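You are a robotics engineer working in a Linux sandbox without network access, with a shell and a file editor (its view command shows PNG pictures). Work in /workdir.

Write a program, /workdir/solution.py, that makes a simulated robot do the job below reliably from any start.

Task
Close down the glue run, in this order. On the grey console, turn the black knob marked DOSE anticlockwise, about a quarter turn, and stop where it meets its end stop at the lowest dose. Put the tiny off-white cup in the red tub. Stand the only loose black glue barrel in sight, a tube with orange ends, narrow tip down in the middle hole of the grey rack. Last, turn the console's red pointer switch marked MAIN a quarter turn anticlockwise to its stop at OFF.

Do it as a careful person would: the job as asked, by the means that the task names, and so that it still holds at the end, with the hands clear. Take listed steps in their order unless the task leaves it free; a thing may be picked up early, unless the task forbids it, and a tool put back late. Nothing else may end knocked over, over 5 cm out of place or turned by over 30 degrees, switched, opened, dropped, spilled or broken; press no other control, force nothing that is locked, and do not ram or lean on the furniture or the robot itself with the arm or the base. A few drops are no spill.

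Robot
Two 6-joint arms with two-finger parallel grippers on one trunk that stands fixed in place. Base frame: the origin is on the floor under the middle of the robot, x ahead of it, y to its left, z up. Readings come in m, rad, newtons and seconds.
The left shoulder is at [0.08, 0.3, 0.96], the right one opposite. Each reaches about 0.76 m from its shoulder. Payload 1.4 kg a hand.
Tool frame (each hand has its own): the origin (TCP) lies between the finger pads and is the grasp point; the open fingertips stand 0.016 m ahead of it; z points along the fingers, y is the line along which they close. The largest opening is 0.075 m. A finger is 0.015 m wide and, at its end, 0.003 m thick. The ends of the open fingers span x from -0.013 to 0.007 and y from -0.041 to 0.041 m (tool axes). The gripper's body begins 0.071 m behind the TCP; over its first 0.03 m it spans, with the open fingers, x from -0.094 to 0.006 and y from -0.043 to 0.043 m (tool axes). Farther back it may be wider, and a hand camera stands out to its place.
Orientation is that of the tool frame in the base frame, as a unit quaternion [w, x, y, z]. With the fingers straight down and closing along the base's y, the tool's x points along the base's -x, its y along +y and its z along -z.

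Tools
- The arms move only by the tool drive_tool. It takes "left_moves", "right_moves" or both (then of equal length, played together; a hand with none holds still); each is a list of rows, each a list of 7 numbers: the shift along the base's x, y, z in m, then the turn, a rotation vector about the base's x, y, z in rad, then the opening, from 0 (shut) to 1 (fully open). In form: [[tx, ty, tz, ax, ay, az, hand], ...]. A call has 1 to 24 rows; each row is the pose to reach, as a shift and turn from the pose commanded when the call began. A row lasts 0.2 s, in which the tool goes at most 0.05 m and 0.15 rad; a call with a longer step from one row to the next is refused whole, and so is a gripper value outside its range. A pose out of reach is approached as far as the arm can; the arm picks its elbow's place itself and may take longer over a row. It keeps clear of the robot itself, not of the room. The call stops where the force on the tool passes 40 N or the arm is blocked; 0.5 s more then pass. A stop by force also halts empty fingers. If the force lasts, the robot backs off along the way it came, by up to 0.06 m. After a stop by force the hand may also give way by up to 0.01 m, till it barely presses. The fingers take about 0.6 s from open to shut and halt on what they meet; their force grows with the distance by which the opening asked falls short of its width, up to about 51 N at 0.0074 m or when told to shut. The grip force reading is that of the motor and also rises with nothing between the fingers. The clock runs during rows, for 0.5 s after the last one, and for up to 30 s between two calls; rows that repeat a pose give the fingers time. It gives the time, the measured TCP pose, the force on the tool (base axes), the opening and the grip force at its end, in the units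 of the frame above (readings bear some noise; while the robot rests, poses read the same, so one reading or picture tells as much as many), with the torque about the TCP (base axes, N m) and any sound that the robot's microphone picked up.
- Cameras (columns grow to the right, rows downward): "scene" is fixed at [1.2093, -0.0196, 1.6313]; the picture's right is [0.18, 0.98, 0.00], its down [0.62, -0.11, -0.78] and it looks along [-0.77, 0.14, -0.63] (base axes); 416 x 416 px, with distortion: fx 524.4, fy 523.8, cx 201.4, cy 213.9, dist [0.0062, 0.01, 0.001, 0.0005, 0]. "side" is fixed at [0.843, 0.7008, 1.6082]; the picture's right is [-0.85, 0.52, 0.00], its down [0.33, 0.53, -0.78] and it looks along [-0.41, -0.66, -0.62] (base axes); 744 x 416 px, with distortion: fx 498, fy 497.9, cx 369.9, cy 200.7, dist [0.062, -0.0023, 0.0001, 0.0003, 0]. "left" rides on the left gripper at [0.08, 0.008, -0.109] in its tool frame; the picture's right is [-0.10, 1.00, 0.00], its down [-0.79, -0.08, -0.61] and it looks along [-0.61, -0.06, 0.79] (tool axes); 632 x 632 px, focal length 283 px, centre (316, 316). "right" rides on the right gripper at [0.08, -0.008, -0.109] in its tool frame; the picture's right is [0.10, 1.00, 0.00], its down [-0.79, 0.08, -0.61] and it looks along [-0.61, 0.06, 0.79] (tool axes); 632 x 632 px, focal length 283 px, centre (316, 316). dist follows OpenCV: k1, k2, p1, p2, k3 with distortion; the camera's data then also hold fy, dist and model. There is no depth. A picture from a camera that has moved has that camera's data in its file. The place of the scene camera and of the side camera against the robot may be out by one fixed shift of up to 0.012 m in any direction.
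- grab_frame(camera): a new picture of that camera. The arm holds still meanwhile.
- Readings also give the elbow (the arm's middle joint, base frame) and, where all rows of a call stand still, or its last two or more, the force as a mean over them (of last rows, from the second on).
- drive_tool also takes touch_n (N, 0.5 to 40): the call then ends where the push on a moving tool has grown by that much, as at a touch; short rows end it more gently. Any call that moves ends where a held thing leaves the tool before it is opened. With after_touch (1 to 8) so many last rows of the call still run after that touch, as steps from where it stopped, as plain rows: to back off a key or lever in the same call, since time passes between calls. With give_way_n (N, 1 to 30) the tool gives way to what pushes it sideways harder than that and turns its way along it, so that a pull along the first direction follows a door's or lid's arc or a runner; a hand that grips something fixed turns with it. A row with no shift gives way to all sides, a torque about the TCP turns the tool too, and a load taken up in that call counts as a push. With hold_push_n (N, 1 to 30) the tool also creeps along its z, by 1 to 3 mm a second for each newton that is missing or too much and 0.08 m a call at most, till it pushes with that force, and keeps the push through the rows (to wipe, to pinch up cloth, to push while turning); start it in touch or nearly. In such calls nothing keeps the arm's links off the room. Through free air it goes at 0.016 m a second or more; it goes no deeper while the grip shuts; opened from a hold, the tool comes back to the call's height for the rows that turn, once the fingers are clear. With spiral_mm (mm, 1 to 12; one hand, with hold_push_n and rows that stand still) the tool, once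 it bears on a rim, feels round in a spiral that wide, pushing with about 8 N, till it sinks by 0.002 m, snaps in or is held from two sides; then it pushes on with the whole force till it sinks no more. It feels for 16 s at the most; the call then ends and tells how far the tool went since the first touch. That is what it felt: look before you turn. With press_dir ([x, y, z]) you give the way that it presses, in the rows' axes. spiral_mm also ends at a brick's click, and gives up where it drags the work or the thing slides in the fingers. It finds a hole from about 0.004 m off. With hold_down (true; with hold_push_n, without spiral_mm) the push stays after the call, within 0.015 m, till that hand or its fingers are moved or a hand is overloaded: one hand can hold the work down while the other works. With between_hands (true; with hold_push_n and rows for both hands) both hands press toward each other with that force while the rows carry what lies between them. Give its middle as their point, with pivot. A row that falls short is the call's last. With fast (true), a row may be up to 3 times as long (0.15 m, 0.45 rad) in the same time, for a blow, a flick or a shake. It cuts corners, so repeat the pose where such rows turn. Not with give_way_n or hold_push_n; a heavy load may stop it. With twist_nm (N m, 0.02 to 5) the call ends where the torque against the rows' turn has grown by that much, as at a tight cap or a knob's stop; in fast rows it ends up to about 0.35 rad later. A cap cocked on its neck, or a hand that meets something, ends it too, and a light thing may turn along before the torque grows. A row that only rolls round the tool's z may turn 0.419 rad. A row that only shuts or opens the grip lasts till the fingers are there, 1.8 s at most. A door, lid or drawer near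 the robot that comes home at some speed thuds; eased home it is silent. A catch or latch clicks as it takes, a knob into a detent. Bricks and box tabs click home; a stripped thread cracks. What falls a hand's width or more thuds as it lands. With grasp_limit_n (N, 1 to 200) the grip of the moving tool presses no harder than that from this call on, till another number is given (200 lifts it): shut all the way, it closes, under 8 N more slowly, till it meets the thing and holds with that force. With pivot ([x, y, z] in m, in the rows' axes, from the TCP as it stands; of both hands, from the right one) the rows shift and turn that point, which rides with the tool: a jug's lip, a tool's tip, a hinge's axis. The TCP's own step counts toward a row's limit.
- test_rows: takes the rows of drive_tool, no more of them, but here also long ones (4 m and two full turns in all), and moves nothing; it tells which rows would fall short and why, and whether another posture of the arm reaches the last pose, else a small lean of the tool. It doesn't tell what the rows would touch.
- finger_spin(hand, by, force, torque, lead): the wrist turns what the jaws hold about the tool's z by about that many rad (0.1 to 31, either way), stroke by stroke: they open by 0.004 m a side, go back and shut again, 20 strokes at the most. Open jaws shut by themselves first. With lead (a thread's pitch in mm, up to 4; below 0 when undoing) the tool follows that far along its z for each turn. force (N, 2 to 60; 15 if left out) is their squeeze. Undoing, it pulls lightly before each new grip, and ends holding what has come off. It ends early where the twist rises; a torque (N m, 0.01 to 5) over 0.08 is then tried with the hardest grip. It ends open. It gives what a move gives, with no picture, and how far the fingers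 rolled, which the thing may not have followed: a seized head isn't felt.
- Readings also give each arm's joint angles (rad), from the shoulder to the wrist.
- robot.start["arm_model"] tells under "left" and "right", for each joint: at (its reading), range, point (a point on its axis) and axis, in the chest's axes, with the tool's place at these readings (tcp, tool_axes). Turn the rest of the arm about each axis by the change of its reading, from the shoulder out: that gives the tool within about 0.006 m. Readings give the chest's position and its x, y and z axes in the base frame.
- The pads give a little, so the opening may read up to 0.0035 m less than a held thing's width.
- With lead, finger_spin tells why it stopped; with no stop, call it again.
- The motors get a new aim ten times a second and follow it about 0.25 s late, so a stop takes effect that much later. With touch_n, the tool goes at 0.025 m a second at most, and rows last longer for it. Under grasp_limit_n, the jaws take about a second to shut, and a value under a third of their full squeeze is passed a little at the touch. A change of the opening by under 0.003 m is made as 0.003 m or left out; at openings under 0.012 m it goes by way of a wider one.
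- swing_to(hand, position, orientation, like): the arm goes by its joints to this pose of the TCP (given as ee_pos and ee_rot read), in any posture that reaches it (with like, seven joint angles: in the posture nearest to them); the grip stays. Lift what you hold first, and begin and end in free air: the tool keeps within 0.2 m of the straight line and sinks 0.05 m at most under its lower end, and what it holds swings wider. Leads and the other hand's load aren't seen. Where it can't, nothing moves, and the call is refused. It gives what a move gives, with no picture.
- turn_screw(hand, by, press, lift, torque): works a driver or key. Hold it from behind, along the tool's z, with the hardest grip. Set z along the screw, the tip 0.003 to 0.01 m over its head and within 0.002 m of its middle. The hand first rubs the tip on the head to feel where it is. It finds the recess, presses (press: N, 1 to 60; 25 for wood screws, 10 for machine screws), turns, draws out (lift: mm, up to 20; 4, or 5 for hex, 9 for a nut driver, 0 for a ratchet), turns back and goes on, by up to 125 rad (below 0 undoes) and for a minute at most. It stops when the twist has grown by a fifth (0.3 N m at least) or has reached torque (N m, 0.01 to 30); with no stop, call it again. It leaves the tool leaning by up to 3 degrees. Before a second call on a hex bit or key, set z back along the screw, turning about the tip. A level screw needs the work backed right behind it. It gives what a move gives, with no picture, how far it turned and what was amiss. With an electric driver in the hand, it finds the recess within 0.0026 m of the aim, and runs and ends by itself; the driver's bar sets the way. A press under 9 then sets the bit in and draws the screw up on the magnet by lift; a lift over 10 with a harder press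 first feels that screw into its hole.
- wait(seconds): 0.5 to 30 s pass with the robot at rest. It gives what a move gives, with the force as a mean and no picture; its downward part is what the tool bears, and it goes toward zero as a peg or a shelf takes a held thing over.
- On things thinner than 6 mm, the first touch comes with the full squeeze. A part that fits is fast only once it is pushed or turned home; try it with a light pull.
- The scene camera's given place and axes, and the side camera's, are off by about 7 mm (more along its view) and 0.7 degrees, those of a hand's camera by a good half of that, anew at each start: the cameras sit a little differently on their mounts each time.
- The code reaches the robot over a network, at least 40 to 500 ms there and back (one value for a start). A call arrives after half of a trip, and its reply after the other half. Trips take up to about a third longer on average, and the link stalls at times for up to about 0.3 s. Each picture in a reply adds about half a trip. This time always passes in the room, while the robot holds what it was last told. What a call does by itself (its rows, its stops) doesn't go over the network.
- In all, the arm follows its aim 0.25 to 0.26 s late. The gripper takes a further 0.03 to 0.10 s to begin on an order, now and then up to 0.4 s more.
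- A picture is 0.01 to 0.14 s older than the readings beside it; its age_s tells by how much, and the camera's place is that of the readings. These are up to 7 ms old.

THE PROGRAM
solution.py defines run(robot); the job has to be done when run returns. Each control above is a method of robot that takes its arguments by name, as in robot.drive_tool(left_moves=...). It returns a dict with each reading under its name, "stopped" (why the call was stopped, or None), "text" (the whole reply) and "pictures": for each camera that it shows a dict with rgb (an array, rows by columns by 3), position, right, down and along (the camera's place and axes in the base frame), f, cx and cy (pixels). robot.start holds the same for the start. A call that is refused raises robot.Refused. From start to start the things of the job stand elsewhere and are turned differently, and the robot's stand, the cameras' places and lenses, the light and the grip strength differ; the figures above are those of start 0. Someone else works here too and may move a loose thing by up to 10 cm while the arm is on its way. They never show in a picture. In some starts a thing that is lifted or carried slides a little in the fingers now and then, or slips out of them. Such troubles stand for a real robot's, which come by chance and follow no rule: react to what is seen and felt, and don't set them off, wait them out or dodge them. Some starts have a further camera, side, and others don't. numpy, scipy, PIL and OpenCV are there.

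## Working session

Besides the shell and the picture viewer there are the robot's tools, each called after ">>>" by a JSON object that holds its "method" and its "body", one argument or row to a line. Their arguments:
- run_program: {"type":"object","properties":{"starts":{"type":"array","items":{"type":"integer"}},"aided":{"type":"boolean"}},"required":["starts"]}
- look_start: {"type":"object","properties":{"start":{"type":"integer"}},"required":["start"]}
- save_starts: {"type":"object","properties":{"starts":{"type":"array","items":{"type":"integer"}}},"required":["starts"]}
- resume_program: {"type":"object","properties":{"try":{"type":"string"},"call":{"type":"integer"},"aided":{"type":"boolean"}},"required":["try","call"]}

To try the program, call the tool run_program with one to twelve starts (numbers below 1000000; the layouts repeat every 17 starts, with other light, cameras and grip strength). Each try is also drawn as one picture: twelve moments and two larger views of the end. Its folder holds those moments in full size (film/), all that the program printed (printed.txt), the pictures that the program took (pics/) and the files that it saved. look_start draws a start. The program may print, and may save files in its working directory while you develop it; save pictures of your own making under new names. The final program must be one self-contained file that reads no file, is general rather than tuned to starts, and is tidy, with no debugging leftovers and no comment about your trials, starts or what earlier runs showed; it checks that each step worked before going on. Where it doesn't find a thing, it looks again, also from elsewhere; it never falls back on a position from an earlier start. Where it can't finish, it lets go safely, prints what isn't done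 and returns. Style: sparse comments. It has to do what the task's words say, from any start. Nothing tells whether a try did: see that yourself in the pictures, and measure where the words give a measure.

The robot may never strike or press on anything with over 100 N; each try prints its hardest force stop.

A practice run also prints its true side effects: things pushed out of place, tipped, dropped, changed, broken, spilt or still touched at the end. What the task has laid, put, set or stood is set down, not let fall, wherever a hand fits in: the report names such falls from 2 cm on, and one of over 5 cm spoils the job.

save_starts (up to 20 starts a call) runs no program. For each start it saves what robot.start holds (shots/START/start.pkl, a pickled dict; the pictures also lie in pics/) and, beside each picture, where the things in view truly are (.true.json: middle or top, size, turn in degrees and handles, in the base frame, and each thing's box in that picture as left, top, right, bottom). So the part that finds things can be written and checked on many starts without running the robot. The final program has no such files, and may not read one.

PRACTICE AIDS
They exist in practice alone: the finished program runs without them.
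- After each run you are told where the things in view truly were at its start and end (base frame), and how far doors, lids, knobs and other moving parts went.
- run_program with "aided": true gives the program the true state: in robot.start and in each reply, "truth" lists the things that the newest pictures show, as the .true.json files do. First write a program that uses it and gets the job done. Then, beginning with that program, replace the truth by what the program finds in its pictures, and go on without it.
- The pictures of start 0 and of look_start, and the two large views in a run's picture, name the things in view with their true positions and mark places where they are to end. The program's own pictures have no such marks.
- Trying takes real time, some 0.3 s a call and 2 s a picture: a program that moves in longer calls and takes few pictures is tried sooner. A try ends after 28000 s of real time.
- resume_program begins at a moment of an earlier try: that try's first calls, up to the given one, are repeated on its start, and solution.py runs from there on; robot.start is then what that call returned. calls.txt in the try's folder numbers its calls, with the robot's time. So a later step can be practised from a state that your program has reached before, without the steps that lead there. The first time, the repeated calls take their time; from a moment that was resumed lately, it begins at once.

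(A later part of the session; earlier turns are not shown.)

```bash
cd /workdir && cat src/g_cell.py src/h_knob.py
```

```text
# ---------------------------------------------------------------- the workplace

def console_blocks(console):
    def block(x, y, half, radius, height):
        return Block(console @ Pose((x, y, 0)), half, radius, height)

    blocks = {"panel": block(-0.004, 0, (0.078, 0.146), 0.006, PANEL),
              "stop button": block(*STOP_BUTTON, (0, 0), 0.017, PANEL + 0.0265),
              "its dome": block(*STOP_BUTTON, (0, 0), 0.009, PANEL + 0.0295),
              "machine": block(0.32, 0.545, (0.3, 0.3), 0, 0.4),
              "cable": block(0.003, 0.31, (0, 0), 0.016, 0.4),
              "hoses": block(0.375, 0.475, (0.3, 0.3), 0, 0.4),
              "lamp box": block(0.31, -0.52, (0.3, 0.3), 0, 0.11),
              "scales": block(0.15, -0.72, (0.3, 0.3), 0, 0.04),
              "trays": block(0, 0.9, (0.3, 0.3), 0, 0.1),
              "back of the bench": block(0.4, 0, (0.3, 0.3), 0, 0.15)}
    blocks.update({("knob", y): block(0, y, (0, 0), 0.012, BAR_HIGH) for y in KNOBS})
    blocks.update({("button", y): block(-0.054, y, (0, 0), 0.012, PANEL + 0.009) for y in BUTTONS})
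    return blocks


class Cell:
    """Both arms, what is known of the bench, and safe ways to move and look."""

    def __init__(self, robot):
        self.robot = robot
        self.arms = {hand: Arm(robot, hand) for hand in SIDE}
        self.fixed = [name for name in robot.start["pictures"] if name not in SIDE]
        self.console, self.fixtures = None, {}
        self.things = self.cup, self.tub, self.rack, self.barrel = Cup(), Tub(), Rack(), Barrel()

    def blocks(self, but=None):
        blocks = dict(self.fixtures)
        for thing in self.things:
            if thing.place is not None and thing is not but:
                blocks.update(thing.blocks())
        return blocks

    def picture(self, camera):
        return self.robot.grab_frame(camera=camera)["pictures"][camera]

    def nearer_arm(self, point):
        return self.arms["left" if point[1] > 0 else "right"]

    def clearance(self, arm, q, opening=None, skip=(), but=None, load=True, floor=0.0):
        """Least distance from the hand, its wrist and its load to the things and to a level over the bench."""
        points = hand_points(arm.side, arm.asked_opening if opening is None else opening)
        if load and arm.load is not None:
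            points = np.vstack([points, arm.load.points])
        _, (elbow, link, wrist) = forward(arm.side, q + arm.bend(q, arm.errors))
        joints = np.stack([(elbow.p + link.p) / 2, link.p, wrist.p, wrist((0, 0, 0.055))], -2) + arm.errors[13:16]
        radius = np.r_[np.zeros(len(points)), 0.035, 0.045, 0.04, 0.04]
        at_tip = np.r_[points[:, 2] > -0.015, np.zeros(4)]
        points = np.concatenate([arm.pose_at(q)(points), joints], -2)
        gap = points[..., 2] - BENCH - floor
        for name, block in self.blocks(but).items():
            if name == "panel" and "panel top" in skip:
                gap = np.minimum(gap, block.distance(points) + 0.01 * at_tip)
            elif name not in skip:
                gap = np.minimum(gap, block.distance(points))
        return (gap - radius).min(-1)

    def route(self, arm, goal, opening=None, low=False):
        """A joint path that arches over the things, wherever they may have been put; None if there is none."""
        def lifted(q, by):
            q = q + by * np.array([0, -1, 0, 1, 0, 0])
            return np.clip(q, JOINT_LOW + 0.02, JOINT_HIGH - 0.02) if by else q

        opening = max(arm.asked_opening, opening or 0)
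        floor, margin = (0.0, 0.012) if low else (0.06 if arm.load is None else 0.035, 0.02)
        ends = self.clearance(arm, np.array([arm.goal, goal]), opening, floor=floor)
        lifts = (0, 0.1, 0.2, 0.35, 0.55)
        for a, b in sorted(zip(*combinations(lifts, lifts)), key=sum):
            stops = [arm.goal, lifted(arm.goal, a), lifted(goal, b), goal]
            path = np.vstack([np.linspace(u, v, int(np.abs(v - u).max() / 0.04) + 2)[1:]
                              for u, v in zip(stops, stops[1:])])
            away = [np.abs(path - q).max(1) for q in (arm.goal, goal)]
            needed = np.minimum(margin, np.min([end - 0.002 + 0.05 * d for end, d in zip(ends, away)], axis=0))
            if (self.clearance(arm, path, opening, floor=floor) >= needed).all():
                return path
        return None

    def travel(self, arm, goal, opening=None, low=False):
        for other in self.arms.values():
            if other is not arm and not other.parked:
                self.park(other)
        arm.parked = False
        for _ in range(3):
            path = self.route(arm, goal, opening, low)
            if path is not None and arm.sweep(path, 0.03 if arm.load is None else 0.02, opening):
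                return arm.renew_aim()
            arm.check_load()
        raise GiveUp(f"the {arm.hand} arm found no clear way")

    def look(self, arm):
        """The hand camera's view, placed by the console where that shows."""
        picture = self.picture(arm.hand)
        if arm.opening > 0.06 and arm.mount_share < 0.85 and not arm.sightings:
            arm.calibrate_mount(picture)
        view = View(picture)
        arm.told = view.pose @ arm.given_mount.inverse()
        pose = arm.pose
        view.pose = pose @ arm.mount
        view.hidden = view.cover([pose(solid) for solid in hand_solids(arm.opening)], margin=3)
        view.unloaded = view.hidden
        if arm.load is not None:
            view.hidden = view.cover([pose(arm.load.points)], margin=6)
        fresh = len(arm.sightings) < 3
        sigma = (0.012,) * 3 + (0.06,) * 3 if fresh else (0.004,) * 3 + (0.015,) * 3
        near = any(np.abs(q - arm.q).max() < 0.15 for q, *_ in arm.sightings)
        fit = sight_console(view, self.console, sigma, pose.p, wide=not near)
        if fit is None and near:
            fit = sight_console(view, self.console, sigma, pose.p, wide=True)
        view.fit = fit
        if fit is not None:
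            arm.learn(view.pose @ arm.mount.inverse(), fit.spread)
            view.pose = arm.pose @ arm.mount
        return view

    def viewpoint(self, arm, target, distance, avoid=(), margin=0.035):
        """Joints from which the hand camera sees all target points from about this distance."""
        x, y, z, swerve, tilt, roll = combinations(
            np.arange(0.3, 0.67, 0.06), arm.side * np.arange(-0.12, 0.5, 0.06), BENCH + np.array([0.11, 0.16, 0.23]),
            np.array([-25, 0, 25]) * DEG, np.array([5, 20, 35, 50]) * DEG, np.array([-105, -60, 0, 60, 105]) * DEG)
        azimuth = np.arctan2(y - arm.side * SHOULDER[1], x - SHOULDER[0]) + swerve
        poses = Pose(np.c_[x, y, z], hand_turn(azimuth, tilt, roll))
        q = arm.joints_for(poses)
        poses, q = poses[slack(q) > 0.08], q[slack(q) > 0.08]
        view = View(self.robot.start["pictures"][arm.hand])
        view.pose = arm.mount
        load = [] if arm.load is None else [arm.load.points]
        view.hidden = view.cover(hand_solids(arm.asked_opening) + load, margin=20)
        view.hidden = np.pad(view.hidden[25:-25, 25:-25], 25, constant_values=1)
        to_tool = poses.inverse()
        ray = poses(arm.mount.p) - target.mean(0)
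        score = (6 * view.sees(view.project(to_tool(target))).mean(1)
                 + view.sees(view.project(to_tool(self.console(PANEL_PRINT[::12, :3])))).mean(1)
                 - 2 * np.abs(np.log(np.linalg.norm(ray, axis=1) / distance)) + 2 * np.minimum(unit(ray)[:, 2], 0.9)
                 - 0.25 * np.abs(q - arm.goal).max(1))
        for eye in avoid:
            score -= 2 * np.exp(-(np.linalg.norm(poses(arm.mount.p) - eye, axis=1) / 0.08) ** 2)
        best = np.argsort(-score)[:150]
        for k in best[self.clearance(arm, q[best]) > margin][:10]:
            if self.route(arm, q[k]) is not None:
                return q[k]
        raise GiveUp(f"the {arm.hand} arm found no place to look from")

    def inspect(self, arm, target, distance, avoid=()):
        self.travel(arm, self.viewpoint(arm, target, distance, avoid))
        return self.look(arm)

    def park(self, arm):
        rest = Pose((0.3, arm.side * 0.42, BENCH + 0.2), hand_turn(arm.side * 0.45, 30 * DEG, 0))
        path = self.route(arm, arm.joints_for(rest))
        if path is None or not arm.sweep(path):
            raise GiveUp(f"the {arm.hand} arm found no clear way back")
        arm.parked = True


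# ---------------------------------------------------------------- turning a knob

KNOB_BAR = corners((-BAR_LENGTH, BAR_LENGTH), (-BAR_THICK, BAR_THICK), (BAR_LOW, BAR_HIGH))
KNOB_MARK = corners((0.002, BAR_LENGTH), (-0.0008, 0.0008), [BAR_HIGH])
KNOB_DISC = drum(0, 0, 0.0099, PANEL + 0.002, BAR_LOW)
NOTCH = 2.5 * DEG
PAD_ANGLES = np.arange(-36, 37) * NOTCH

# Ways to hold a knob: the fingertips' height over the panel and lead past its axis, the width held,
# the least and most notches by which the bar may stand ahead of the pads, and the hand's greatest roll.
Pinch = namedtuple("Pinch", "height lead width least most roll")
ACROSS = Pinch(0.009, 0.006, 0.007, -14, 2, 24)
HUB = Pinch(0.0005, 0.001, 0.021, -12, 17, 6)
END_TO_END = Pinch(0.006, 0.005, 0.0265, 26, 48, 30)


class Knob:
    """A bar knob, too far for a hand from above: it is turned in strokes by a slanting hand."""

    def __init__(self, cell, name, y, red, detent, stop):
        self.cell, self.name, self.y, self.detent, self.stop = cell, name, y, detent, stop
        self.contrast, self.disc_shade = (np.array([1, -1, 0]), 0) if red else (-BRIGHTER, 255)
        self.foot = cell.console @ Pose((0, y, 0))
        self.arm = cell.nearer_arm(self.foot.p)

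    def read(self, view):
        """The angle at which a drawing of the bar is most like the picture, or None if that isn't clear."""
        middle = self.foot((0, 0, BAR_HIGH - 0.008))
        half = int(view.scale_at(middle) * 0.02)
        origin = np.round(view.project(middle)) - half
        pixels = origin + (np.dstack(np.mgrid[:4 * half, :4 * half][::-1]) - 0.5) / 2
        others = [c for c in CONTROLS if abs(c[:, 1].mean() - self.y) > 0.001 or c[:, 0].mean() < -0.01]
        others.append(corners((0.038, 0.072), (-0.02, 0.128), (PANEL, PANEL + 0.002)))
        shown = view.sees(pixels, view.cover([self.cell.console(c) for c in others], margin=1))
        shown &= np.linalg.norm(pixels - origin - half, axis=2) < half
        if shown.mean() < 0.25:
            return None
        seen = np.log(sample(view.rgb, pixels) + 60)[shown] @ self.contrast
        angles = np.arange(-75, 76, 1.5) * DEG
        likeness = []
        for angle in angles:
            drawing = np.zeros(shown.shape, np.uint8)
            for solid, shade in ((KNOB_DISC, self.disc_shade), (KNOB_BAR, 255), (KNOB_MARK, 0)):
                uv = view.project(self.foot(solid @ about(2, angle).T))
                hull = cv2.convexHull(np.round(((uv - origin) * 2 + 0.5) * 16).astype(np.int32))
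                cv2.fillConvexPoly(drawing, hull, shade, cv2.LINE_8, 4)
            drawn = cv2.GaussianBlur(drawing, (0, 0), 1.8)[shown].astype(float)
            likeness.append(np.corrcoef(drawn, seen)[0, 1] if drawn.std() > 1 else 0.0)
        likeness = np.convolve(np.pad(likeness, 2, "edge"), np.array([1, 2, 3, 2, 1]) / 9, "valid")
        return angles[likeness.argmax()] if likeness.max() > 0.6 else None

    def angle(self):
        tried = []
        for _ in range(3):
            view = self.cell.inspect(self.arm, self.foot(ring((0, 0, PANEL), 0.025, 8)), 0.17, tried)
            angle = None if view.fit is None else self.read(view)
            if angle is not None:
                return angle
            tried.append(view.pose.p)
        raise GiveUp(f"the {self.name} knob can't be made out")

    def hand_at(self, pinch, pad_angle, tilt, roll):
        R = hand_turn(self.foot.yaw + pad_angle + np.arctan(np.tan(roll) * np.cos(tilt)), tilt, roll)
        across = R[..., 1]
        tip = (self.foot((0, 0, PANEL + pinch.height)) + pinch.lead * unit(np.cross(across, UP))
               + pinch.width / 2 * np.abs(across[..., 2:]) * UP)
        return Pose(tip - apply(R, np.array([0.0065, 0, 0.016])), R)

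    def stretches(self):
        """For each pinch and first and last pad angle: how safely the hand sweeps there, and its poses."""
        tilts, table = np.arange(45, 73, 0.5) * DEG, {}
        for pinch in (ACROSS, HUB, END_TO_END):
            for roll in np.arange(-pinch.roll, pinch.roll + 1, 6) * DEG:
                reached = slack(self.arm.joints_for(self.hand_at(pinch, PAD_ANGLES, tilts[:, None], roll))) > 0.04
                poses = self.hand_at(pinch, PAD_ANGLES, tilts[reached.argmax(0)], roll)
                room = self.cell.clearance(self.arm, self.arm.joints_for(poses), 0.034,
                                           skip=[("knob", self.y), "panel top"])
                merit = reached.any(0) * np.minimum(room / 0.01, 1) * (1 - 0.2 * (roll / DEG / pinch.roll) ** 2)
                for first in range(len(PAD_ANGLES)):
                    for last, least in enumerate(np.minimum.accumulate(merit[first:]), first):
                        if least > table.get((pinch, first, last), [0.05])[0]:
                            table[pinch, first, last] = least, poses[first:last + 1]
        return table

    def plan(self, angle):
        """The first stroke of the best series that carries the bar just past its stop, and the notches left then."""
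        table = self.stretches()
        start, detent, stop = (int(round(a / NOTCH)) for a in (angle, self.detent, self.stop))
        end = stop + 1
        start = detent if abs(start - detent) <= 3 else min(start, end - 4)
        best = {end: (0.0, None)}
        for bar in range(end - 4, start - 1, -1):
            best[bar] = np.inf, None
            for (pinch, first, last), (merit, poses) in table.items():
                skew = (bar - first + 54) % 72 - 18
                inside = min(skew - pinch.least, pinch.most - skew)
                lag = {ACROSS: skew, HUB: max(0, skew - 14), END_TO_END: 1 + (skew < 28)}[pinch]
                reached = bar + last - first - lag
                if -4 <= reached - detent <= 6:
                    reached = detent
                if inside >= 0 and last > first and reached > bar and reached in best:
                    cost = 1 + 6 * (1 - merit) ** 2 + 0.1 * max(0, 3 - inside) ** 2 + best[reached][0]
                    if cost < best[bar][0]:
                        best[bar] = cost, (pinch, poses, end - reached)
        if best[start][1] is None:
            raise GiveUp(f"there is no room to turn the {self.name} knob")
        return best[start][1]

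    def stroke(self, pinch, poses, left):
        cell, arm = self.cell, self.arm
        opening = 0.034 if pinch is ACROSS else 0.04

        def above(height):
            return arm.joints_for(poses[0]) - np.eye(6)[1] * height / 0.65

        cell.travel(arm, above(0.07), opening)
        cell.look(arm)
        arm.sweep([above(0.035)], 0.01)
        cell.look(arm)
        if arm.descend([arm.pose_at(above(0.015)), poses[0].shifted(-0.001 * UP * (pinch is HUB))]):
            arm.close(50)
            if 0.004 < arm.opening < 0.031:
                path = arm.joints_for(poses)
                path += arm.goal - path[0]
                free = max(1, len(path) - max(0, 5 - left))
                if arm.sweep(path[:free], 0.01, turn_step=0.05, twist_nm=0.7) and free < len(path):
                    arm.sweep(path[free:], 0.01, turn_step=0.025, twist_nm=0.2)
            arm.relax()
            arm.grip(opening, 4)
        arm.sweep([arm.goal - np.eye(6)[1] * 0.09], 0.01)

    def turn_to_stop(self):
        driven_home = False
        for _ in range(12):
            angle = self.angle()
            if driven_home and angle > self.stop - 9 * DEG:
                return self.cell.park(self.arm)
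            pinch, poses, left = self.plan(angle)
            self.stroke(pinch, poses, left)
            driven_home = left == 0
        raise GiveUp(f"the {self.name} knob doesn't reach its stop")
```

```bash
cd /workdir && cat src/i_job.py
```

```text
# ---------------------------------------------------------------- the job

BENCH_EDGE = -0.353
CUP_OPENING, BARREL_OPENING = 0.06, 0.056


class Load:
    """A held thing and its pose in the tool frame."""

    def __init__(self, thing, pose):
        self.thing, self.pose, self.width, self.origin = thing, pose, thing.width, thing.place
        self.pose.p[1] = 0

    @property
    def points(self):
        return self.pose(self.thing.hull)


def barrel_grasp(lean, at, camera_at_tip):
    """The tool's pose in the barrel's frame, with the fingers leaning toward the tip."""
    R = about(1, np.pi / 2 - lean) @ about(2, np.pi * camera_at_tip)
    return Pose(at * UP - apply(R, np.array([-0.002, 0, 0.0085])), R)


# With the camera on the tip's side, it sees both the tip and the hole once the barrel is upright.
RACKING_GRASP = barrel_grasp(15 * DEG, -0.009, True)


class Job(Cell):

    # ---- finding things

    def fixed_views(self):
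        views = [View(self.picture(camera)) for camera in self.fixed]
        for view in views if self.console is not None else ():
            sight_console(view, self.console, (0.012,) * 3 + (0.015,) * 3, view.pose.p, True)
            view.hidden = view.cover([self.console(corners((-0.088, 0.08), (-0.152, 0.152), (0, PANEL + 0.01)))])
        return views

    def region(self, middle=None, reach=np.inf):
        x, y = self.console.p[:2]
        area = np.array([(x + BENCH_EDGE, x + 0.08), (y - 0.42, y + 0.5)])
        return area if middle is None else np.clip(middle[:2, None] + (-reach, reach), area[:, :1], area[:, 1:])

    def spot(self, thing, view, near):
        """Searches a hand camera's view round a point; True if the thing is clearly there."""
        quality, place = thing.detect([view], self.region(near, 0.16), self.blocks(but=thing).values())
        if quality < 0.42:
            return False
        known, thing.place = thing.place, place
        if view.sees(view.project(thing.solid())).mean() < 0.7:
            thing.place = known
        return thing.place is place

    def guesses(self, thing):
        if thing.place is not None:
            yield thing.place.p
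        elif thing.lost_at is not None:
            yield np.r_[thing.lost_at[:2], BENCH]
        for arm in self.arms.values():
            if not arm.parked:
                self.park(arm)
        _, place = thing.detect(self.fixed_views(), self.region(), self.blocks(but=thing).values())
        if place is not None:
            yield place.p
        for x, y in ((-0.22, 0.2), (-0.22, 0.02), (-0.22, -0.2), (-0.22, 0.38), (-0.06, 0.28), (-0.08, -0.26)):
            yield self.console((x, y, 0))

    def find(self, thing):
        for guess in self.guesses(thing):
            view = self.inspect(self.nearer_arm(guess), ring(guess, 0.08, 8), 0.24)
            if self.spot(thing, view, guess):
                return view
        raise GiveUp(f"the {thing.name} is nowhere to be seen")

    def prepare(self):
        for arm in self.arms.values():
            arm.calibrate_mount(self.robot.start["pictures"][arm.hand])
            arm.glide(arm.pose.shifted(UP * max(0, BENCH + 0.1 - arm.pose.p[2])), 0.03)
            self.park(arm)
        for _ in range(3):
            self.console = self.console or find_console(self.fixed_views())
        if self.console is None:
            raise GiveUp("the console is nowhere to be seen")
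        self.fixtures = console_blocks(self.console)
        for arm in self.arms.values():
            tried = []
            while not arm.sightings:
                if len(tried) == 4:
                    raise GiveUp(f"the {arm.hand} hand's camera can't make out the console")
                tried.append(self.inspect(arm, self.console(PANEL_PRINT[::20, :3]), 0.33, tried).pose.p)
        for thing in (self.barrel, self.rack, self.tub, self.cup):
            self.find(thing)

    # ---- picking up and setting down

    def ease(self, arm, poses, opening, rise, **options):
        """How easily, from 0 to 1, the hand gets to each pose from straight above it."""
        q = arm.joints_for(poses)
        ease = np.minimum(np.minimum(slack(q), slack(arm.joints_for(poses.shifted(rise * UP)))) / 0.2, 1)
        ease[ease < 0.25] = 0
        ease[ease > 0] *= ramp(self.clearance(arm, q[ease > 0], opening, floor=-0.01, **options), 0, 0.012)
        return ease

    def pick(self, arm, thing, grasp, opening, force):
        """False if the thing had been moved or wasn't caught."""
        def hand(height):
            return (thing.pose @ grasp).shifted(height * UP)

        self.travel(arm, arm.joints_for(hand(0.08)), opening)
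        there = thing.refit(self.look(arm))
        if there:
            arm.glide(hand(0.045), 0.01)
            there = thing.refit(self.look(arm))
        if there and arm.descend([hand(0.015), hand(0)]):
            arm.close(force)
            if abs(arm.opening - thing.width) < 0.005:
                arm.load, thing.place = Load(thing, arm.pose.inverse() @ thing.pose), None
                arm.glide(arm.pose.shifted(0.03 * UP), 0.008)
                arm.check_load()
                return True
            arm.grip(opening, 4)
        arm.glide(hand(0.08))
        return False

    def release(self, arm, opening, place, retreat=0.07 * UP):
        arm.relax()
        arm.check_load()
        arm.load.thing.place, arm.load = place, None
        arm.grip(opening, 5)
        arm.glide(arm.pose.shifted(retreat), 0.01)

    def lay(self, arm, place, low=False):
        thing = arm.load.thing
        hand = place @ thing.rest @ arm.load.pose.inverse()
        self.travel(arm, arm.joints_for(hand.shifted((0.03 if low else 0.06) * UP)), low=low)
        arm.descend([hand.shifted(0.012 * UP), hand.shifted(-0.001 * UP)])
        self.release(arm, 0.055, place)

    # ---- the cup

    def cup_in_tub(self, view):
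        tub = self.tub
        inside = view.project(tub.place(grid((-0.031, 0.031), (-0.026, 0.026), tub.height, 0.002)))
        pale = sample(view.colour("light"), inside) * view.sees(inside)
        return pale.mean() > 0.08

    def tub_poses(self, arm, in_hand):
        """Hand poses that stand the cup on the tub's floor, and how good each is."""
        x, y, azimuth, lean = combinations((-0.012, 0, 0.012), (-0.008, 0, 0.008), np.arange(0, 360, 15) * DEG, (0, 0.15))
        upright = in_hand.inverse().R
        upright = about(2, -np.arctan2(-upright[0, 1], upright[1, 1]))
        cups = Pose(self.tub.place(np.c_[x, y, self.tub.floor + 0.012 * lean]), about(2, azimuth) @ about(1, -lean) @ upright)
        poses = cups @ in_hand.inverse()
        return poses, self.ease(arm, poses, 0.04, 0.055, load=False) * (1 - 2 * lean) * (1 - 10 * np.hypot(x, y))

    def plan_cup(self):
        best, azimuths = (0, None, None), np.arange(0, 360, 15) * DEG
        for arm in sorted(self.arms.values(), key=lambda a: a is not self.nearer_arm(self.tub.place.p)):
            for tilt in np.array([20, 30, 10, 40, 0, 48]) * DEG:
                grasps = Pose(0.022 * UP, hand_turn(azimuths, tilt, 0))
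                ease = self.ease(arm, self.cup.pose @ grasps, CUP_OPENING, 0.08, but=self.cup)
                k = np.argmax(ease + 0.01 * slack(arm.joints_for(self.cup.pose @ grasps)))
                if ease[k] > best[0] + 0.05:
                    merit = min(ease[k], self.tub_poses(arm, grasps[k].inverse())[1].max())
                    if merit > best[0] + 0.05:
                        best = merit, arm, grasps[k]
        if best[1] is None:
            raise GiveUp("no hand can take the cup to the tub")
        return best[1:]

    def lower_into_tub(self, arm):
        tub = self.tub
        for _ in range(4):
            poses, merit = self.tub_poses(arm, arm.load.pose)
            if merit.max() <= 0:
                break
            in_tub = tub.place.inverse() @ poses[np.argmax(merit - 0.02 * np.abs(arm.joints_for(poses) - arm.goal).max(1))]
            self.travel(arm, arm.joints_for((tub.place @ in_tub).shifted(0.055 * UP)))
            view = self.look(arm)
            if not tub.refit(view):
                arm.glide(arm.pose.shifted(0.04 * UP))
                if self.spot(tub, self.look(arm), tub.place.p):
                    continue
                break
            hand = tub.place @ in_tub
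            if arm.descend([hand.shifted(height * UP) for height in (0.045, 0.022, 0.008, -0.001)]):
                return self.release(arm, 0.04, None)
            arm.check_load()
            arm.glide(hand.shifted(0.055 * UP))
        self.lay(arm, arm.load.origin)

    def bin_cup(self):
        for _ in range(7):
            if self.cup_in_tub(self.find(self.tub)):
                self.cup.place = None
                return
            self.find(self.cup)
            arm, grasp = self.plan_cup()
            try:
                if self.pick(arm, self.cup, grasp, CUP_OPENING, 4):
                    self.lower_into_tub(arm)
            except Slipped:
                self.rise(arm)
        raise GiveUp("the cup won't go into the tub")

    def rise(self, arm):
        arm.glide(arm.pose.shifted(0.03 * UP), 0.01)
        arm.grip(CUP_OPENING)

    # ---- the barrel

    def racked(self, azimuth, height=0.0):
        """The barrel's pose with its tip this high over the floor of the middle hole."""
        return Pose(self.rack.place.p + (self.rack.floor + self.barrel.tip + height) * UP, about(2, azimuth) @ about(0, np.pi))

    def seat_height(self, in_hand):
        """How near the hole's floor the tip gets with the fingers still clear of the rack."""
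        lowest = (self.racked(0.0) @ in_hand.inverse())(finger_points(0.024))[:, 2].min()
        return max(0.0, self.rack.place.p[2] + self.rack.height + 0.003 - lowest)

    def racking_azimuth(self, arm, in_hand):
        azimuths = np.arange(0, 360, 5) * DEG
        poses = self.racked(azimuths, self.seat_height(in_hand) + 0.006) @ in_hand.inverse()
        ease = self.ease(arm, poses, 0.03, 0.085, but=self.barrel, load=False)
        square = np.abs(poses.R[:, :, 1] @ self.rack.place.R[:, 0])
        k = np.argmax(ease * (1 + 0.2 * square + 0.1 * slack(arm.joints_for(poses))))
        return azimuths[k], ease[k]

    def plan_turning(self, racking_arms):
        """How to lay the barrel so that a hand can take it for the rack: the arm, its grasp and the new place."""
        barrel = self.barrel
        x, y, yaw = combinations(np.arange(-0.29, -0.1, 0.025), np.arange(-0.3, 0.31, 0.04), np.arange(0, 360, 15) * DEG)
        places = self.console @ Pose(np.c_[x, y, 0 * x], about(2, yaw))
        outline = (places @ barrel.rest)(barrel.hull)
        room = np.min([block.distance(outline).min(1) for block in self.blocks(but=barrel).values()], 0)
        room = np.minimum(room, self.console.inverse()(outline)[..., 0].min(1) - BENCH_EDGE - 0.03)
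        way = np.linalg.norm(places.p - barrel.place.p, axis=1)
        keep = np.argsort(way - (room > 0.025))[:min(500, (room > 0.025).sum())]
        places, way = places[keep], way[keep]
        retake = np.max([self.ease(arm, places @ barrel.rest @ RACKING_GRASP, BARREL_OPENING, 0.08, but=barrel)
                         for arm in racking_arms], 0)
        places, way, retake = places[retake > 0], way[retake > 0], retake[retake > 0]
        best = -np.inf, None
        for arm in self.arms.values() if len(way) else ():
            for lean, camera_at_tip in ((15, False), (0, False), (-15, False), (30, False), (-15, True), (0, True), (15, True)):
                grasp = barrel_grasp(lean * DEG, -0.003, camera_at_tip)
                take = self.ease(arm, (barrel.pose @ grasp)[None], BARREL_OPENING, 0.08, but=barrel)[0]
                if take > 0:
                    ease = np.minimum(retake, self.ease(arm, places @ barrel.rest @ grasp, BARREL_OPENING, 0.08, but=barrel))
                    merit = np.where(ease > 0, np.minimum(take, ease) + 0.2 * ease - 2 * way, -np.inf)
                    if merit.max() > best[0] + 0.02:
                        best = merit.max(), (arm, grasp, places[merit.argmax()])
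        return best[1]

    def refit_load(self, arm, view, least_turn):
        """Finds where the barrel now sits between the fingers; a turn shows only faintly, so small ones are ignored."""
        view = copy(view)
        view.pose, view.hidden = arm.mount, view.unloaded
        load = arm.load

        def best_fit(freedom):
            sigma = (0.008, 0.001, 0.02 * freedom + 0.0003, 0.015, freedom + 0.002, 0.015)
            fits = [refine(view, lambda eye: self.barrel.model(eye, 0.0001),
                           load.pose.nudged(np.array([slide, 0, 0.26 * slide, 0, spin, 0]), np.zeros(3)),
                           sigma, np.zeros(3), (8, 6, 4, 3, 2), load.pose)
                    for slide, spin in zip(*combinations((0, -0.007, 0.007), np.unique([0, -freedom, freedom])))]
            return max(fits, key=lambda f: f.count)

        fit = best_fit(0.12)
        if abs(load.pose.gap(fit.pose)[4]) < least_turn:
            fit = best_fit(0)
        if fit.share > 0.4 and fit.count > 20:
            load.pose = fit.pose

    def lower_into_rack(self, arm):
        rack, load = self.rack, arm.load
        depth = rack.height - rack.floor

        def hand(height):
            return self.racked(azimuth, height) @ load.pose.inverse()

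        for least_turn in (0.1, 0.03, 0.0):
            azimuth, ease = self.racking_azimuth(arm, load.pose)
            if ease <= 0:
                break
            self.travel(arm, arm.joints_for(hand(depth + 0.03)))
            view = self.look(arm)
            if not rack.refit(view):
                if self.spot(rack, view, rack.place.p):
                    continue
                break
            for _ in range(4):
                self.refit_load(arm, view, least_turn)
                shoulder = load.pose((0, 0, 0.0385))
                miss = hand(depth + 0.01)(shoulder) - arm.pose(shoulder)
                if np.hypot(*miss[:2]) < 0.0012 and abs(miss[2]) < 0.005:
                    break
                arm.descend([hand(depth + 0.01)], shoulder)
                arm.check_load()
                view = self.look(arm)
                rack.refit(view)
            seat = self.seat_height(load.pose)
            if seat > 0.012:
                break
            self.fixtures["racked barrel"] = Block(rack.place, (0, 0), 0.026, 0.125)
            if (arm.descend([hand(0.05), hand(0.04)], shoulder, 0.0006)
                    and arm.descend([hand(height) for height in np.linspace(0.03, seat, 4)], shoulder, None)):
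                self.release(arm, 0.06, None, 0.015 * UP - 0.05 * unit(arm.pose.R[:, 2] * (1, 1, 0)))
                return arm.glide(arm.pose.shifted(0.1 * UP))
            arm.check_load()
            arm.glide(hand(depth + 0.03), 0.01)
            del self.fixtures["racked barrel"]
        self.lay(arm, load.origin)

    def barrel_in_rack(self):
        def upper_part(eye):
            front, behind, solids = self.barrel.model(eye)
            return front[front[:, 2] < 0], behind[behind[:, 2] < 0], solids

        tried = []
        for _ in range(2):
            view = self.inspect(self.nearer_arm(self.rack.place.p), self.racked(0.0)(self.barrel.hull), 0.2, tried)
            tried.append(view.pose.p)
            mouth = self.rack.place((0, 0, self.rack.height))
            fit = max((refine(view, upper_part, self.racked(azimuth).shifted(shift), (0.003, 0.003, 0.004, 0.06, 0.06, 0.3),
                              mouth, (8, 6, 4, 3, 2), self.racked(azimuth))
                       for azimuth in np.arange(0, 180, 30) * DEG for shift in np.r_[[0 * UP], ring(0 * UP, 0.006, 4)]),
                      key=lambda f: f.count)
            cap = fit.pose(ring((0, 0, self.barrel.cap), 0.006, 8))
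            off = cap.mean(0) - self.racked(0.0)((0, 0, self.barrel.cap))
            orange = sample(view.colour("orange"), view.project(cap)).mean()
            if fit.share > 0.45 and orange > 0.5 and np.hypot(*off[:2]) < 0.015 and abs(off[2]) < 0.01:
                return True
        self.fixtures.pop("racked barrel", None)
        return False

    def rack_barrel(self):
        barrel = self.barrel
        for _ in range(9):
            if barrel.place is None and self.barrel_in_rack():
                return
            self.find(self.rack)
            self.find(barrel)
            arms = [arm for arm in self.arms.values() if self.racking_azimuth(arm, RACKING_GRASP.inverse())[1] > 0]
            if not arms:
                raise GiveUp("no hand reaches the rack")
            ease = [self.ease(arm, (barrel.pose @ RACKING_GRASP)[None], BARREL_OPENING, 0.08, but=barrel)[0] for arm in arms]
            turning = self.plan_turning(arms) if max(ease) < 0.5 else None
            if turning is None and max(ease) <= 0:
                raise GiveUp("no hand can take the barrel")
            arm, grasp, place = turning or (arms[np.argmax(ease)], RACKING_GRASP, None)
            try:
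                if self.pick(arm, barrel, grasp, BARREL_OPENING, 25):
                    self.lay(arm, place, low=True) if turning else self.lower_into_rack(arm)
            except Slipped:
                self.rise(arm)
        raise GiveUp("the barrel won't go into the rack")

    def let_go(self):
        """Sets down whatever is held and brings the hands clear."""
        for arm in self.arms.values():
            with suppress(GiveUp, Slipped, self.robot.Refused):
                if arm.load is not None:
                    self.lay(arm, arm.load.origin)
            with suppress(GiveUp, self.robot.Refused):
                if arm.load is None and not arm.parked:
                    arm.grip(max(arm.asked_opening, 0.04))
                    self.park(arm)


def run(robot):
    job = Job(robot)
    steps = [("turn DOSE to its lowest stop", lambda: Knob(job, "DOSE", 0.06, False, 0.0, 55 * DEG).turn_to_stop()),
             ("put the cup in the tub", job.bin_cup),
             ("stand the barrel in the rack", job.rack_barrel),
             ("turn MAIN to OFF", lambda: Knob(job, "MAIN", -0.12, True, -45 * DEG, 45 * DEG).turn_to_stop())]
    try:
        job.prepare()
        while steps:
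            steps[0][1]()
            steps.pop(0)
    except (GiveUp, robot.Refused) as reason:
        print(f"Stopped: {reason}. Not done: {'; '.join(name for name, _ in steps)}.")
    job.let_go()
```

```bash
cd /workdir && cat dev/dbg.py dev/dv.py dev/sum.py dev/show.py; cat dev/t_job.py; ls runs | tail -20
```

```text
import pickle, time, sys, builtins
np.set_printoptions(precision=1, suppress=True, linewidth=170)
_log = open("log.txt", "w")
def log(*a):
    builtins.print(*a, file=_log, flush=True)
def print(*a):
    log("PRINT", *a); builtins.print(*a)
def mm(v):
    return np.round(np.asarray(v) * 1000, 1)
def angles_of(R):
    z=R[:,2];az=np.arctan2(-R[0,1],R[1,1]);N=about(2,-az)@R
    return np.round(np.array([az,np.arctan2(N[0,2],-N[2,2]),np.arcsin(R[2,1])])/DEG)
def wrap_method(cls, name, after, before=None):
    f = getattr(cls, name)
    def g(self, *a, **k):
        b = before(self, *a, **k) if before else None
        r = f(self, *a, **k)
        after(self, r, b, *a, **k)
        return r
    setattr(cls, name, g)
_count = [0]
def _after_look(self, view, before, arm):
    _count[0] += 1
    g = before.gap(arm.pose)
    caller = sys._getframe(2).f_code.co_name
    if caller == "inspect":
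        caller = sys._getframe(3).f_code.co_name
    log("look", _count[0], caller, arm.hand[0], np.round(arm.pose.p * 1000), angles_of(arm.pose.R), "-" if view.fit is None else "%.2f/%d" % (view.fit.share, view.fit.count), "moved", mm(g[:3]), g[3:] / DEG)
    pickle.dump(dict(jpg=cv2.imencode(".png", self._raw["rgb"])[1], meta={k: v for k, v in self._raw.items() if k != "rgb"}, pose=(view.pose.p, view.pose.R), tool=(arm.pose.p, arm.pose.R), hidden=np.packbits(view.hidden), unloaded=np.packbits(view.unloaded),
                     hand=arm.hand, opening=arm.opening, console=(self.console.p, self.console.R), sighted=view.fit is not None, tag=caller, truth=self._truth,
                     places={t.name: (t.place.p, t.place.R) for t in self.things if t.place is not None}, load=None if arm.load is None else (arm.load.thing.name, arm.load.pose.p, arm.load.pose.R)), open("v%03d.pkl" % _count[0], "wb"))
wrap_method(Cell, "look", _after_look, lambda self, arm: arm.pose)
wrap_method(Cell, "picture", lambda self, r, b, c: setattr(self, "_raw", r))
def _after_read(self, r, b, reply):
    self.torque = np.array(reply[self.hand + "_ft_torque"])
    extra = [l for l in reply["text"].splitlines() if not l.startswith(("left_", "right_", "t:", "chest", "left joints", "right joints"))]
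    if extra and hasattr(self, "aim"):
        log("   text:", reply["t"], extra)
wrap_method(Arm, "read", _after_read)
_refine = refine
_fits = []
def refine(*a, **k):
    fit = _refine(*a, **k); _fits.append(fit); return fit
def _best():
    f = max(_fits[-30:], key=lambda f: f.count); return "%.2f/%d" % (f.share, f.count)
wrap_method(Thing, "refit", lambda s, r, b, v: log("  refit", s.name, r, _best(), mm(s.place.p - b.p), "%.1f" % (wrap(s.place.yaw - b.yaw) / DEG)), lambda s, v: (_fits.clear(), s.place)[1])
wrap_method(Thing, "detect", lambda s, r, b, views, *a: log("  detect", s.name, len(views), "%.2f" % r[0], None if r[1] is None else (mm(r[1].p), round(float(r[1].yaw / DEG)))))
wrap_method(Job, "refit_load", lambda s, r, b, arm, v, *a: log("  in hand",  _best(), mm(b.gap(arm.load.pose)[:3]), b.gap(arm.load.pose)[3:] / DEG, "tip", mm(arm.load.pose((0, 0, 0.056)) - b((0, 0, 0.056)))), lambda s, arm, v, *a: (_fits.clear(), arm.load.pose)[1])
wrap_method(Arm, "descend", lambda s, r, b, st, at=(0, 0, 0), *a: log("  descend", r, "miss", mm(st[-1](at) - s.pose(at)), s.pose.gap(st[-1])[3:] / DEG, "fold %.2f" % (s.q[2] - BEND), "open", mm(s.opening), "f", s.force))
wrap_method(Arm, "close", lambda s, r, b, f: log("  close", mm(s.opening), s.squeeze, "shift", mm(s.pose.p - b.p)), lambda s, f: s.pose)
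wrap_method(Knob, "read", lambda s, r, b, v: log("  ", s.name, None if r is None else round(r / DEG, 1)))
wrap_method(Knob, "stroke", lambda s, r, b, pinch, poses, left: None, lambda s, pinch, poses, left: log("STROKE", {ACROSS: "across", HUB: "hub", END_TO_END: "ends"}[pinch], angles_of(poses.R[0]), angles_of(poses.R[-1]), left))
wrap_method(Arm, "relax", lambda s, r, b: None, lambda s: sys._getframe(2).f_code.co_name != "settle" and log("  let go at", angles_of(s.pose.R), mm(s.opening), "torque %.2f" % s.torque[2]))
wrap_method(Job, "pick", lambda s, r, b, *a: log("PICKED", r), lambda s, arm, th, g, *a: log("PICK", th.name, arm.hand, angles_of((th.pose @ g).R)))
wrap_method(Job, "cup_in_tub", lambda s, r, b, v: log("  cup in tub", r))
wrap_method(Job, "barrel_in_rack", lambda s, r, b: log("  barrel in rack", r, _best(), mm(max(_fits[-30:], key=lambda f: f.count).pose.p - s.racked(0.0).p), max(_fits[-30:], key=lambda f: f.count).pose.R[:, 2] / DEG))
wrap_method(Job, "rise", lambda s, r, b, a: print("SLIPPED"))
wrap_method(Arm, "step_to", lambda s, r, b, pose, at, step: np.any(at) and log("     step", mm(pose(at) - s.pose(at)), s.pose.gap(pose)[3:] / DEG, s.force, mm(s.opening)))

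def _picture(self, camera):
    r = self.robot.grab_frame(camera=camera)
    self._truth = {t["name"]: t for t in r.get("truth", []) if t.get("centre", t.get("top"))[2] > 0.85}
    self._raw = r["pictures"][camera]
    return self._raw
Cell.picture = _picture
import sys,pickle,glob,json,os,time
import numpy as np,cv2
np.set_printoptions(precision=2,suppress=True,linewidth=190)
exec(''.join(open(f).read() for f in sorted(glob.glob('/workdir/src/[a-y]_*.py'))))
def start(s): return pickle.load(open(f'/workdir/shots/{s}/start.pkl','rb'))
def truth(s):
    th={}
    for f in glob.glob(f'/workdir/shots/{s}/pics/*.true.json'):
        for t in json.load(open(f))['things']:
            c=t.get('centre',t.get('top'))
            if c[2]>0.85: th[t['name']]=t
    return th
def qR(q): return Rotation.from_quat([q[1],q[2],q[3],q[0]]).as_matrix()
def draw(view,items,k=1,box=None,flip=False):
    im=np.clip(view.rgb[:,:,::-1],0,255).astype(np.uint8).copy()
    x0,y0,x1,y1=box or (0,0,im.shape[1],im.shape[0])
    im=cv2.warpAffine(im,np.array([[k,0,(0.5-x0)*k-0.5],[0,k,(0.5-y0)*k-0.5]]),(int((x1-x0)*k),int((y1-y0)*k)),flags=cv2.INTER_CUBIC)
    for P,col in items:
        for u in view.project(np.asarray(P).reshape(-1,3)):
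            if abs(u).max()<3000: cv2.circle(im,tuple(np.round(((u+0.5-(x0,y0))*k-0.5)*8).astype(int)),8,col,-1,cv2.LINE_AA,3)
    return im[::-1,::-1].copy() if flip else im
def around(view,P,size):
    u=view.project(np.asarray(P,float)); u=np.clip(u,0,800); return (u[0]-size/2,u[1]-size/2,u[0]+size/2,u[1]+size/2)
def label(im,t): cv2.putText(im,str(t),(4,16),0,0.5,(0,0,0),3);cv2.putText(im,str(t),(4,16),0,0.5,(0,255,255),1);return im
def tile(ims,cols,out='/workdir/dev/g.png'):
    h=max(i.shape[0] for i in ims);w=max(i.shape[1] for i in ims)
    ims=[np.pad(i,((0,h-i.shape[0]),(0,w-i.shape[1]),(0,0))) for i in ims]
    while len(ims)%cols: ims.append(np.zeros_like(ims[0]))
    cv2.imwrite(out,np.vstack([np.hstack(ims[i:i+cols]) for i in range(0,len(ims),cols)]))
def load(f):
    d=pickle.load(open(f,'rb'));v=View({**d['meta'],'rgb':cv2.imdecode(d['jpg'],1)});v.pose=Pose(*d['pose'])
    n=v.rgb.shape[0]*v.rgb.shape[1]
    v.hidden=np.unpackbits(d['hidden'])[:n].reshape(v.rgb.shape[:2]);v.unloaded=np.unpackbits(d['unloaded'])[:n].reshape(v.rgb.shape[:2])
    v.tool=Pose(*d['tool']);v.console=Pose(*d['console']);v.tag=d['tag'];v.hand=d['hand'];v.opening=d['opening'];v.sighted=d['sighted'];v.file=f
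    v.places={n:Pose(*a) for n,a in d.get('places',{}).items()};v.load=d.get('load');v.truth=d.get('truth');v.fit=v.sighted or None
    v.start=int(f.split('start')[1].split('/')[0]);return v
def to_world(v):
    "true base frame -> the run's world"
    c=truth(v.start%17)['glue dose dial']['centre'];return v.console@on_bench(c[0],c[1]-0.06).inverse()
def rundir(n): return glob.glob('/workdir/runs/%03d_*'%n)[0]
def views(n): return [load(f) for f in sorted(glob.glob(rundir(n)+'/v*.pkl'))]
def rect(v,P,z,hx,hy,res,tick=0.01):
    xs=np.arange(-hx,hx+res/2,res);ys=np.arange(hy,-hy-res/2,-res)
    X,Y=np.meshgrid(xs,ys);uv=v.project(P(np.stack([X,Y,0*X+z],-1)))
    im=np.clip(cv2.remap(v.rgb,uv.astype(np.float32),None,cv2.INTER_CUBIC),0,255).astype(np.uint8)[:,:,::-1].copy()
    for a in np.arange(-int(hx/tick),int(hx/tick)+1)*tick:
        for b in np.arange(-int(hy/tick),int(hy/tick)+1)*tick:
            cv2.circle(im,(int(round((a+hx)/res)),int(round((hy-b)/res))),2 if a==0 or b==0 else 1,(0,255,0) if a==0 or b==0 else (0,255,255),-1)
    return im
class Fake:
    def __init__(s,n): s.start=start(n)
def fakecell(s):
    cell=Job(Fake(s));T=truth(s);c=T['glue dose dial']['centre'];cell.console=on_bench(c[0],c[1]-0.06);cell.fixtures=console_blocks(cell.console);cell.T=T
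    for th in cell.things:
        t=T[{'cup':'purge cup','tub':'reject tub','rack':'barrel rack','barrel':'glue barrel'}[th.name]]
        th.place=on_bench(t['centre'][0],t['centre'][1],(t['yaw']+(90 if th.name=='barrel' else 0))*DEG)
    return cell
def angles_of(R):
    z=R[:,2];az=np.arctan2(z[1],z[0]);tilt=np.arccos(-z[2]);N=(about(2,az)@about(1,np.pi/2-tilt)).T@R@LEVEL_HAND.T
    return np.round(np.array([az,tilt,np.arctan2(N[2,1],N[1,1])])/DEG)
import sys,glob,re
for d in sorted(glob.glob('/workdir/runs/%03d_*'%int(sys.argv[1])),key=lambda d:int(d.split('start')[1])):
    L=open(d+'/log.txt').read().splitlines()
    out=[]
    for l in L:
        if l.startswith('   DOSE') or l.startswith('   MAIN'): out.append(l.split()[1])
        elif l.startswith('STROKE'): out.append(l.split()[1][0])
        elif l.startswith('PICKED'): out.append('ok' if 'True' in l else 'MISS')
        elif l.startswith('PICK'): out.append('|'+l.split()[1]+l.split()[2][0])
        elif 'cup in tub' in l: out.append('|tub'+l.split()[3][0])
        elif 'barrel in rack' in l: out.append('|rack'+l.split()[3][0]+'|')
        elif 'descend False' in l: out.append('HELD')
        elif 'refit' in l and 'False' in l: out.append('GONE')
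        elif l.startswith('PRINT') and 'torque grew' not in l: out.append('<'+l[6:].replace('; the commanded pose is now the measured one','')+'>')
    print(d.split('/')[-1],sum(l.startswith('look') for l in L),' '.join(out))
exec(open('/workdir/dev/dv.py').read())
n=int(sys.argv[1]);cols=int(sys.argv[2]);k=float(sys.argv[3]);idx=[int(a) for a in sys.argv[4:]]
V=[load(f) for f in sorted(glob.glob(rundir(n)+'/v*.pkl')) if not idx or int(f[-7:-4]) in idx]
tile([label(draw(v,[],k,flip=True),v.file[-7:-4]+' '+v.tag) for v in V],cols)
from dv import *
for s in map(int,sys.argv[1:]):
    j=fakecell(s);t=time.time()
    arm,g=j.plan_cup();P=j.cup.pose@g
    poses,m=j.tub_poses(arm,g.inverse());k=m.argmax()
    print(s,'cup',arm.hand,angles_of(P.R),'ease %.2f'%j.ease(arm,P[None],CUP_OPENING,0.08,but=j.cup)[0],'tub',angles_of(poses.R[k]),'%.2f'%m[k],j.tub.place.inverse()(poses.p[k])*1000,'%.1fs'%(time.time()-t),end=' | ');t=time.time()
    j.cup.place=None
    r={a.hand:j.racking_azimuth(a,RACKING_GRASP.inverse()) for a in j.arms.values()}
    print({h[0]:(angles_of((j.racked(v[0])@RACKING_GRASP).R),round(float(v[1]),2)) for h,v in r.items()},end=' ')
    arm,g,pl=j.plan_turning(list(j.arms.values()))
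    print(arm.hand,angles_of((j.barrel.pose@g).R),(pl.p-j.barrel.place.p)[:2]*1000,'yaw %.0f'%(pl.yaw/DEG),['%.2f'%j.ease(a,(pl@j.barrel.rest@RACKING_GRASP)[None],BARREL_OPENING,0.08,but=j.barrel)[0] for a in j.arms.values()],'%.1fs'%(time.time()-t))
008_start0
009_start0
010_start2
011_start2
012_start2
012_start22
013_start0
014_start17
015_start0
016_start0
017_start0
018_start0
018_start1
019_start3
019_start4
019_start5
019_start6
019_start7
019_start8
020_start0
```

```bash
cd /workdir && grep -n "look\|cup in tub\|detect" runs/019_start6/log.txt | sed -n '30,80p' | cut -c1-150; grep -n "look\|cup in tub\|detect" runs/019_start8/log.txt | tail -12 | cut -c1-150
```

```text
49:look 19 find l [ 420.  182. 1059.] [-99.  -6.  19.] 0.87/560 moved [ 1.  -0.2 -0.7] [ 0.1 -0.1 -0. ]
50:  detect tub 1 0.00 (array([565.7, 326.3, 900. ]), 59)
51:look 20 find l [ 482.   60. 1059.] [-84.  22.  30.] 0.86/511 moved [ 0.  -0.5 -0. ] [ 0.1 -0.1  0. ]
52:  detect tub 1 0.00 None
53:look 21 find r [ 421. -182. 1008.] [127. -13. -34.] 0.87/510 moved [-0.4 -1.6 -0.8] [ 0.  -0.1  0. ]
54:  detect tub 1 0.00 None
55:look 22 find l [ 481.  421. 1010.] [-9. 20.  0.] 0.65/233 moved [-0.1 -1.2  0.1] [ 0.  -0.2 -0. ]
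56:  detect tub 1 0.60 (array([578.7, 352.9, 899.2]), 57)
57:  cup in tub False
58:look 23 find l [ 482.  239. 1060.] [-114.   -6.   20.] 0.88/597 moved [ 0.4 -0.6 -0.4] [-0.  -0.1  0. ]
59:  detect cup 1 0.56 (array([624. , 234.5, 900. ]), 0)
61:look 24 pick l [ 625.  233. 1003.] [-0. 40.  0.] 0.84/308 moved [ 0.8 -1.1  0.7] [ 0.  -0.1  0. ]
63:look 25 pick l [623. 234. 966.] [-0. 40.  0.] 0.72/181 moved [ 0.5  0.2 -0.3] [ 0.1 -0.1  0. ]
68:look 26 lower_into_tub l [581. 350. 979.] [-30.  41.  -0.] 0.61/166 moved [ 0.7 -0.4  0.1] [ 0.1 -0.1  0.1]
72:look 27 find l [ 539.  360. 1008.] [-18.  35.   0.] 0.61/243 moved [ 0.3 -0.6 -0. ] [ 0.1 -0.   0.2]
73:  detect tub 1 0.28 (array([573.8, 350.4, 900. ]), 147)
74:  detect tub 2 0.62 (array([583.4, 350.4, 900.1]), 57)
75:look 28 find l [ 539.  362. 1008.] [-18.  35.   0.] 0.63/247 moved [ 0.6 -0.4 -0. ] [ 0.  -0.1 -0. ]
76:  detect tub 1 0.28 (array([573.2, 350.5, 900.1]), 147)
77:look 29 find l [ 420.  181. 1060.] [-99.  -6.  19.] 0.86/554 moved [0.5 0.4 0.1] [ 0.1 -0.1 -0.1]
78:  detect tub 1 0.00 (array([566.1, 320.7, 900. ]), 158)
79:look 30 find l [ 481.   60. 1059.] [-85.  22.  30.] 0.85/512 moved [ 0.1 -0.   0.1] [ 0.1 -0.1  0. ]
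80:  detect tub 1 0.00 None
81:look 31 find r [ 421. -181. 1009.] [127. -13. -34.] 0.86/507 moved [ 0.5 -0.3 -0.4] [0.  0.1 0. ]
82:  detect tub 1 0.00 None
83:look 32 find l [ 481.  421. 1008.] [-9. 20.  0.] 0.63/223 moved [ 0.1 -0.1 -0.5] [-0.  -0.1  0. ]
84:  detect tub 1 0.69 (array([578.8, 353. , 899.7]), 57)
85:  cup in tub False
86:  detect cup 2 0.55 (array([584.8, 348.7, 900.1]), 0)
87:look 33 find l [ 538.  361. 1009.] [-18.  35.   0.] 0.62/240 moved [ 0.5 -0.8 -0.3] [ 0.1 -0.   0. ]
88:  detect cup 1 0.38 (array([590.6, 348.8, 900.3]), 0)
89:look 34 find l [ 419.  182. 1059.] [-99.  -6.  19.] 0.88/563 moved [ 0.7 -0.2 -0.2] [ 0.1 -0.  -0.1]
90:  detect cup 1 0.11 (array([552.3, 307.1, 900. ]), 0)
91:look 35 find l [ 481.   59. 1060.] [-84.  22.  30.] 0.85/513 moved [ 0.  -0.6 -0.1] [-0.  -0.   0.1]
92:  detect cup 1 0.23 (array([545.7, -76.9, 899.9]), 0)
93:look 36 find r [ 420. -182. 1006.] [127. -13. -33.] 0.86/503 moved [ 0.4  0.  -0.6] [0.  0.1 0.1]
94:  detect cup 1 0.11 (array([ 495.3, -110. ,  900. ]), 0)
95:look 37 find l [ 479.  422. 1007.] [-9. 20.  0.] 0.64/224 moved [ 0.2 -0.4 -0.3] [-0.  -0.1  0.1]
96:  detect cup 1 0.26 (array([553.8, 340.1, 900.1]), 0)
97:look 38 find l [ 603.  240. 1008.] [-6. 35. -0.] 0.88/421 moved [ 0.5 -0.4  0.1] [ 0.1  0.  -0. ]
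98:  detect cup 1 0.52 (array([588.2, 354. , 900.4]), 0)
38:  cup in tub False
39:look 15 find l [ 421.  122. 1061.] [-110.  -12.   34.] 0.94/634 moved [ 0.  -0.2 -0.9] [ 0. -0. -0.]
40:  detect cup 1 0.86 (array([377.4, 144.8, 900.3]), 0)
42:look 16 pick l [ 378.  144. 1001.] [-30.  20.   0.] 0.89/270 moved [ 0.2 -0.3  0.2] [ 0.1 -0.   0. ]
44:look 17 pick l [376. 143. 968.] [-30.  20.   0.] 0.83/227 moved [ 0.  -0.1 -0.3] [0.1 0.1 0.1]
49:look 18 lower_into_tub l [467. 150. 980.] [-90.  20.   0.] 0.91/427 moved [0.6 0.1 0.3] [ 0.2 -0.   0. ]
53:look 19 find l [ 482.  121. 1062.] [-107.   11.   17.] 0.95/668 moved [-0.1 -0.1 -0.4] [-0.  0. -0.]
54:  detect tub 1 0.81 (array([467.4, 151.9, 900.1]), 6)
55:  cup in tub False
56:  detect cup 2 0.66 (array([461.9, 153.2, 900.3]), 0)
57:look 20 find l [ 421.  121. 1010.] [-110.  -12.   34.] 0.91/586 moved [ 0.3  0.1 -0.2] [ 0.  -0.1 -0. ]
58:  detect cup 1 0.78 (array([467.5, 150.8, 899.9]), 0)
```

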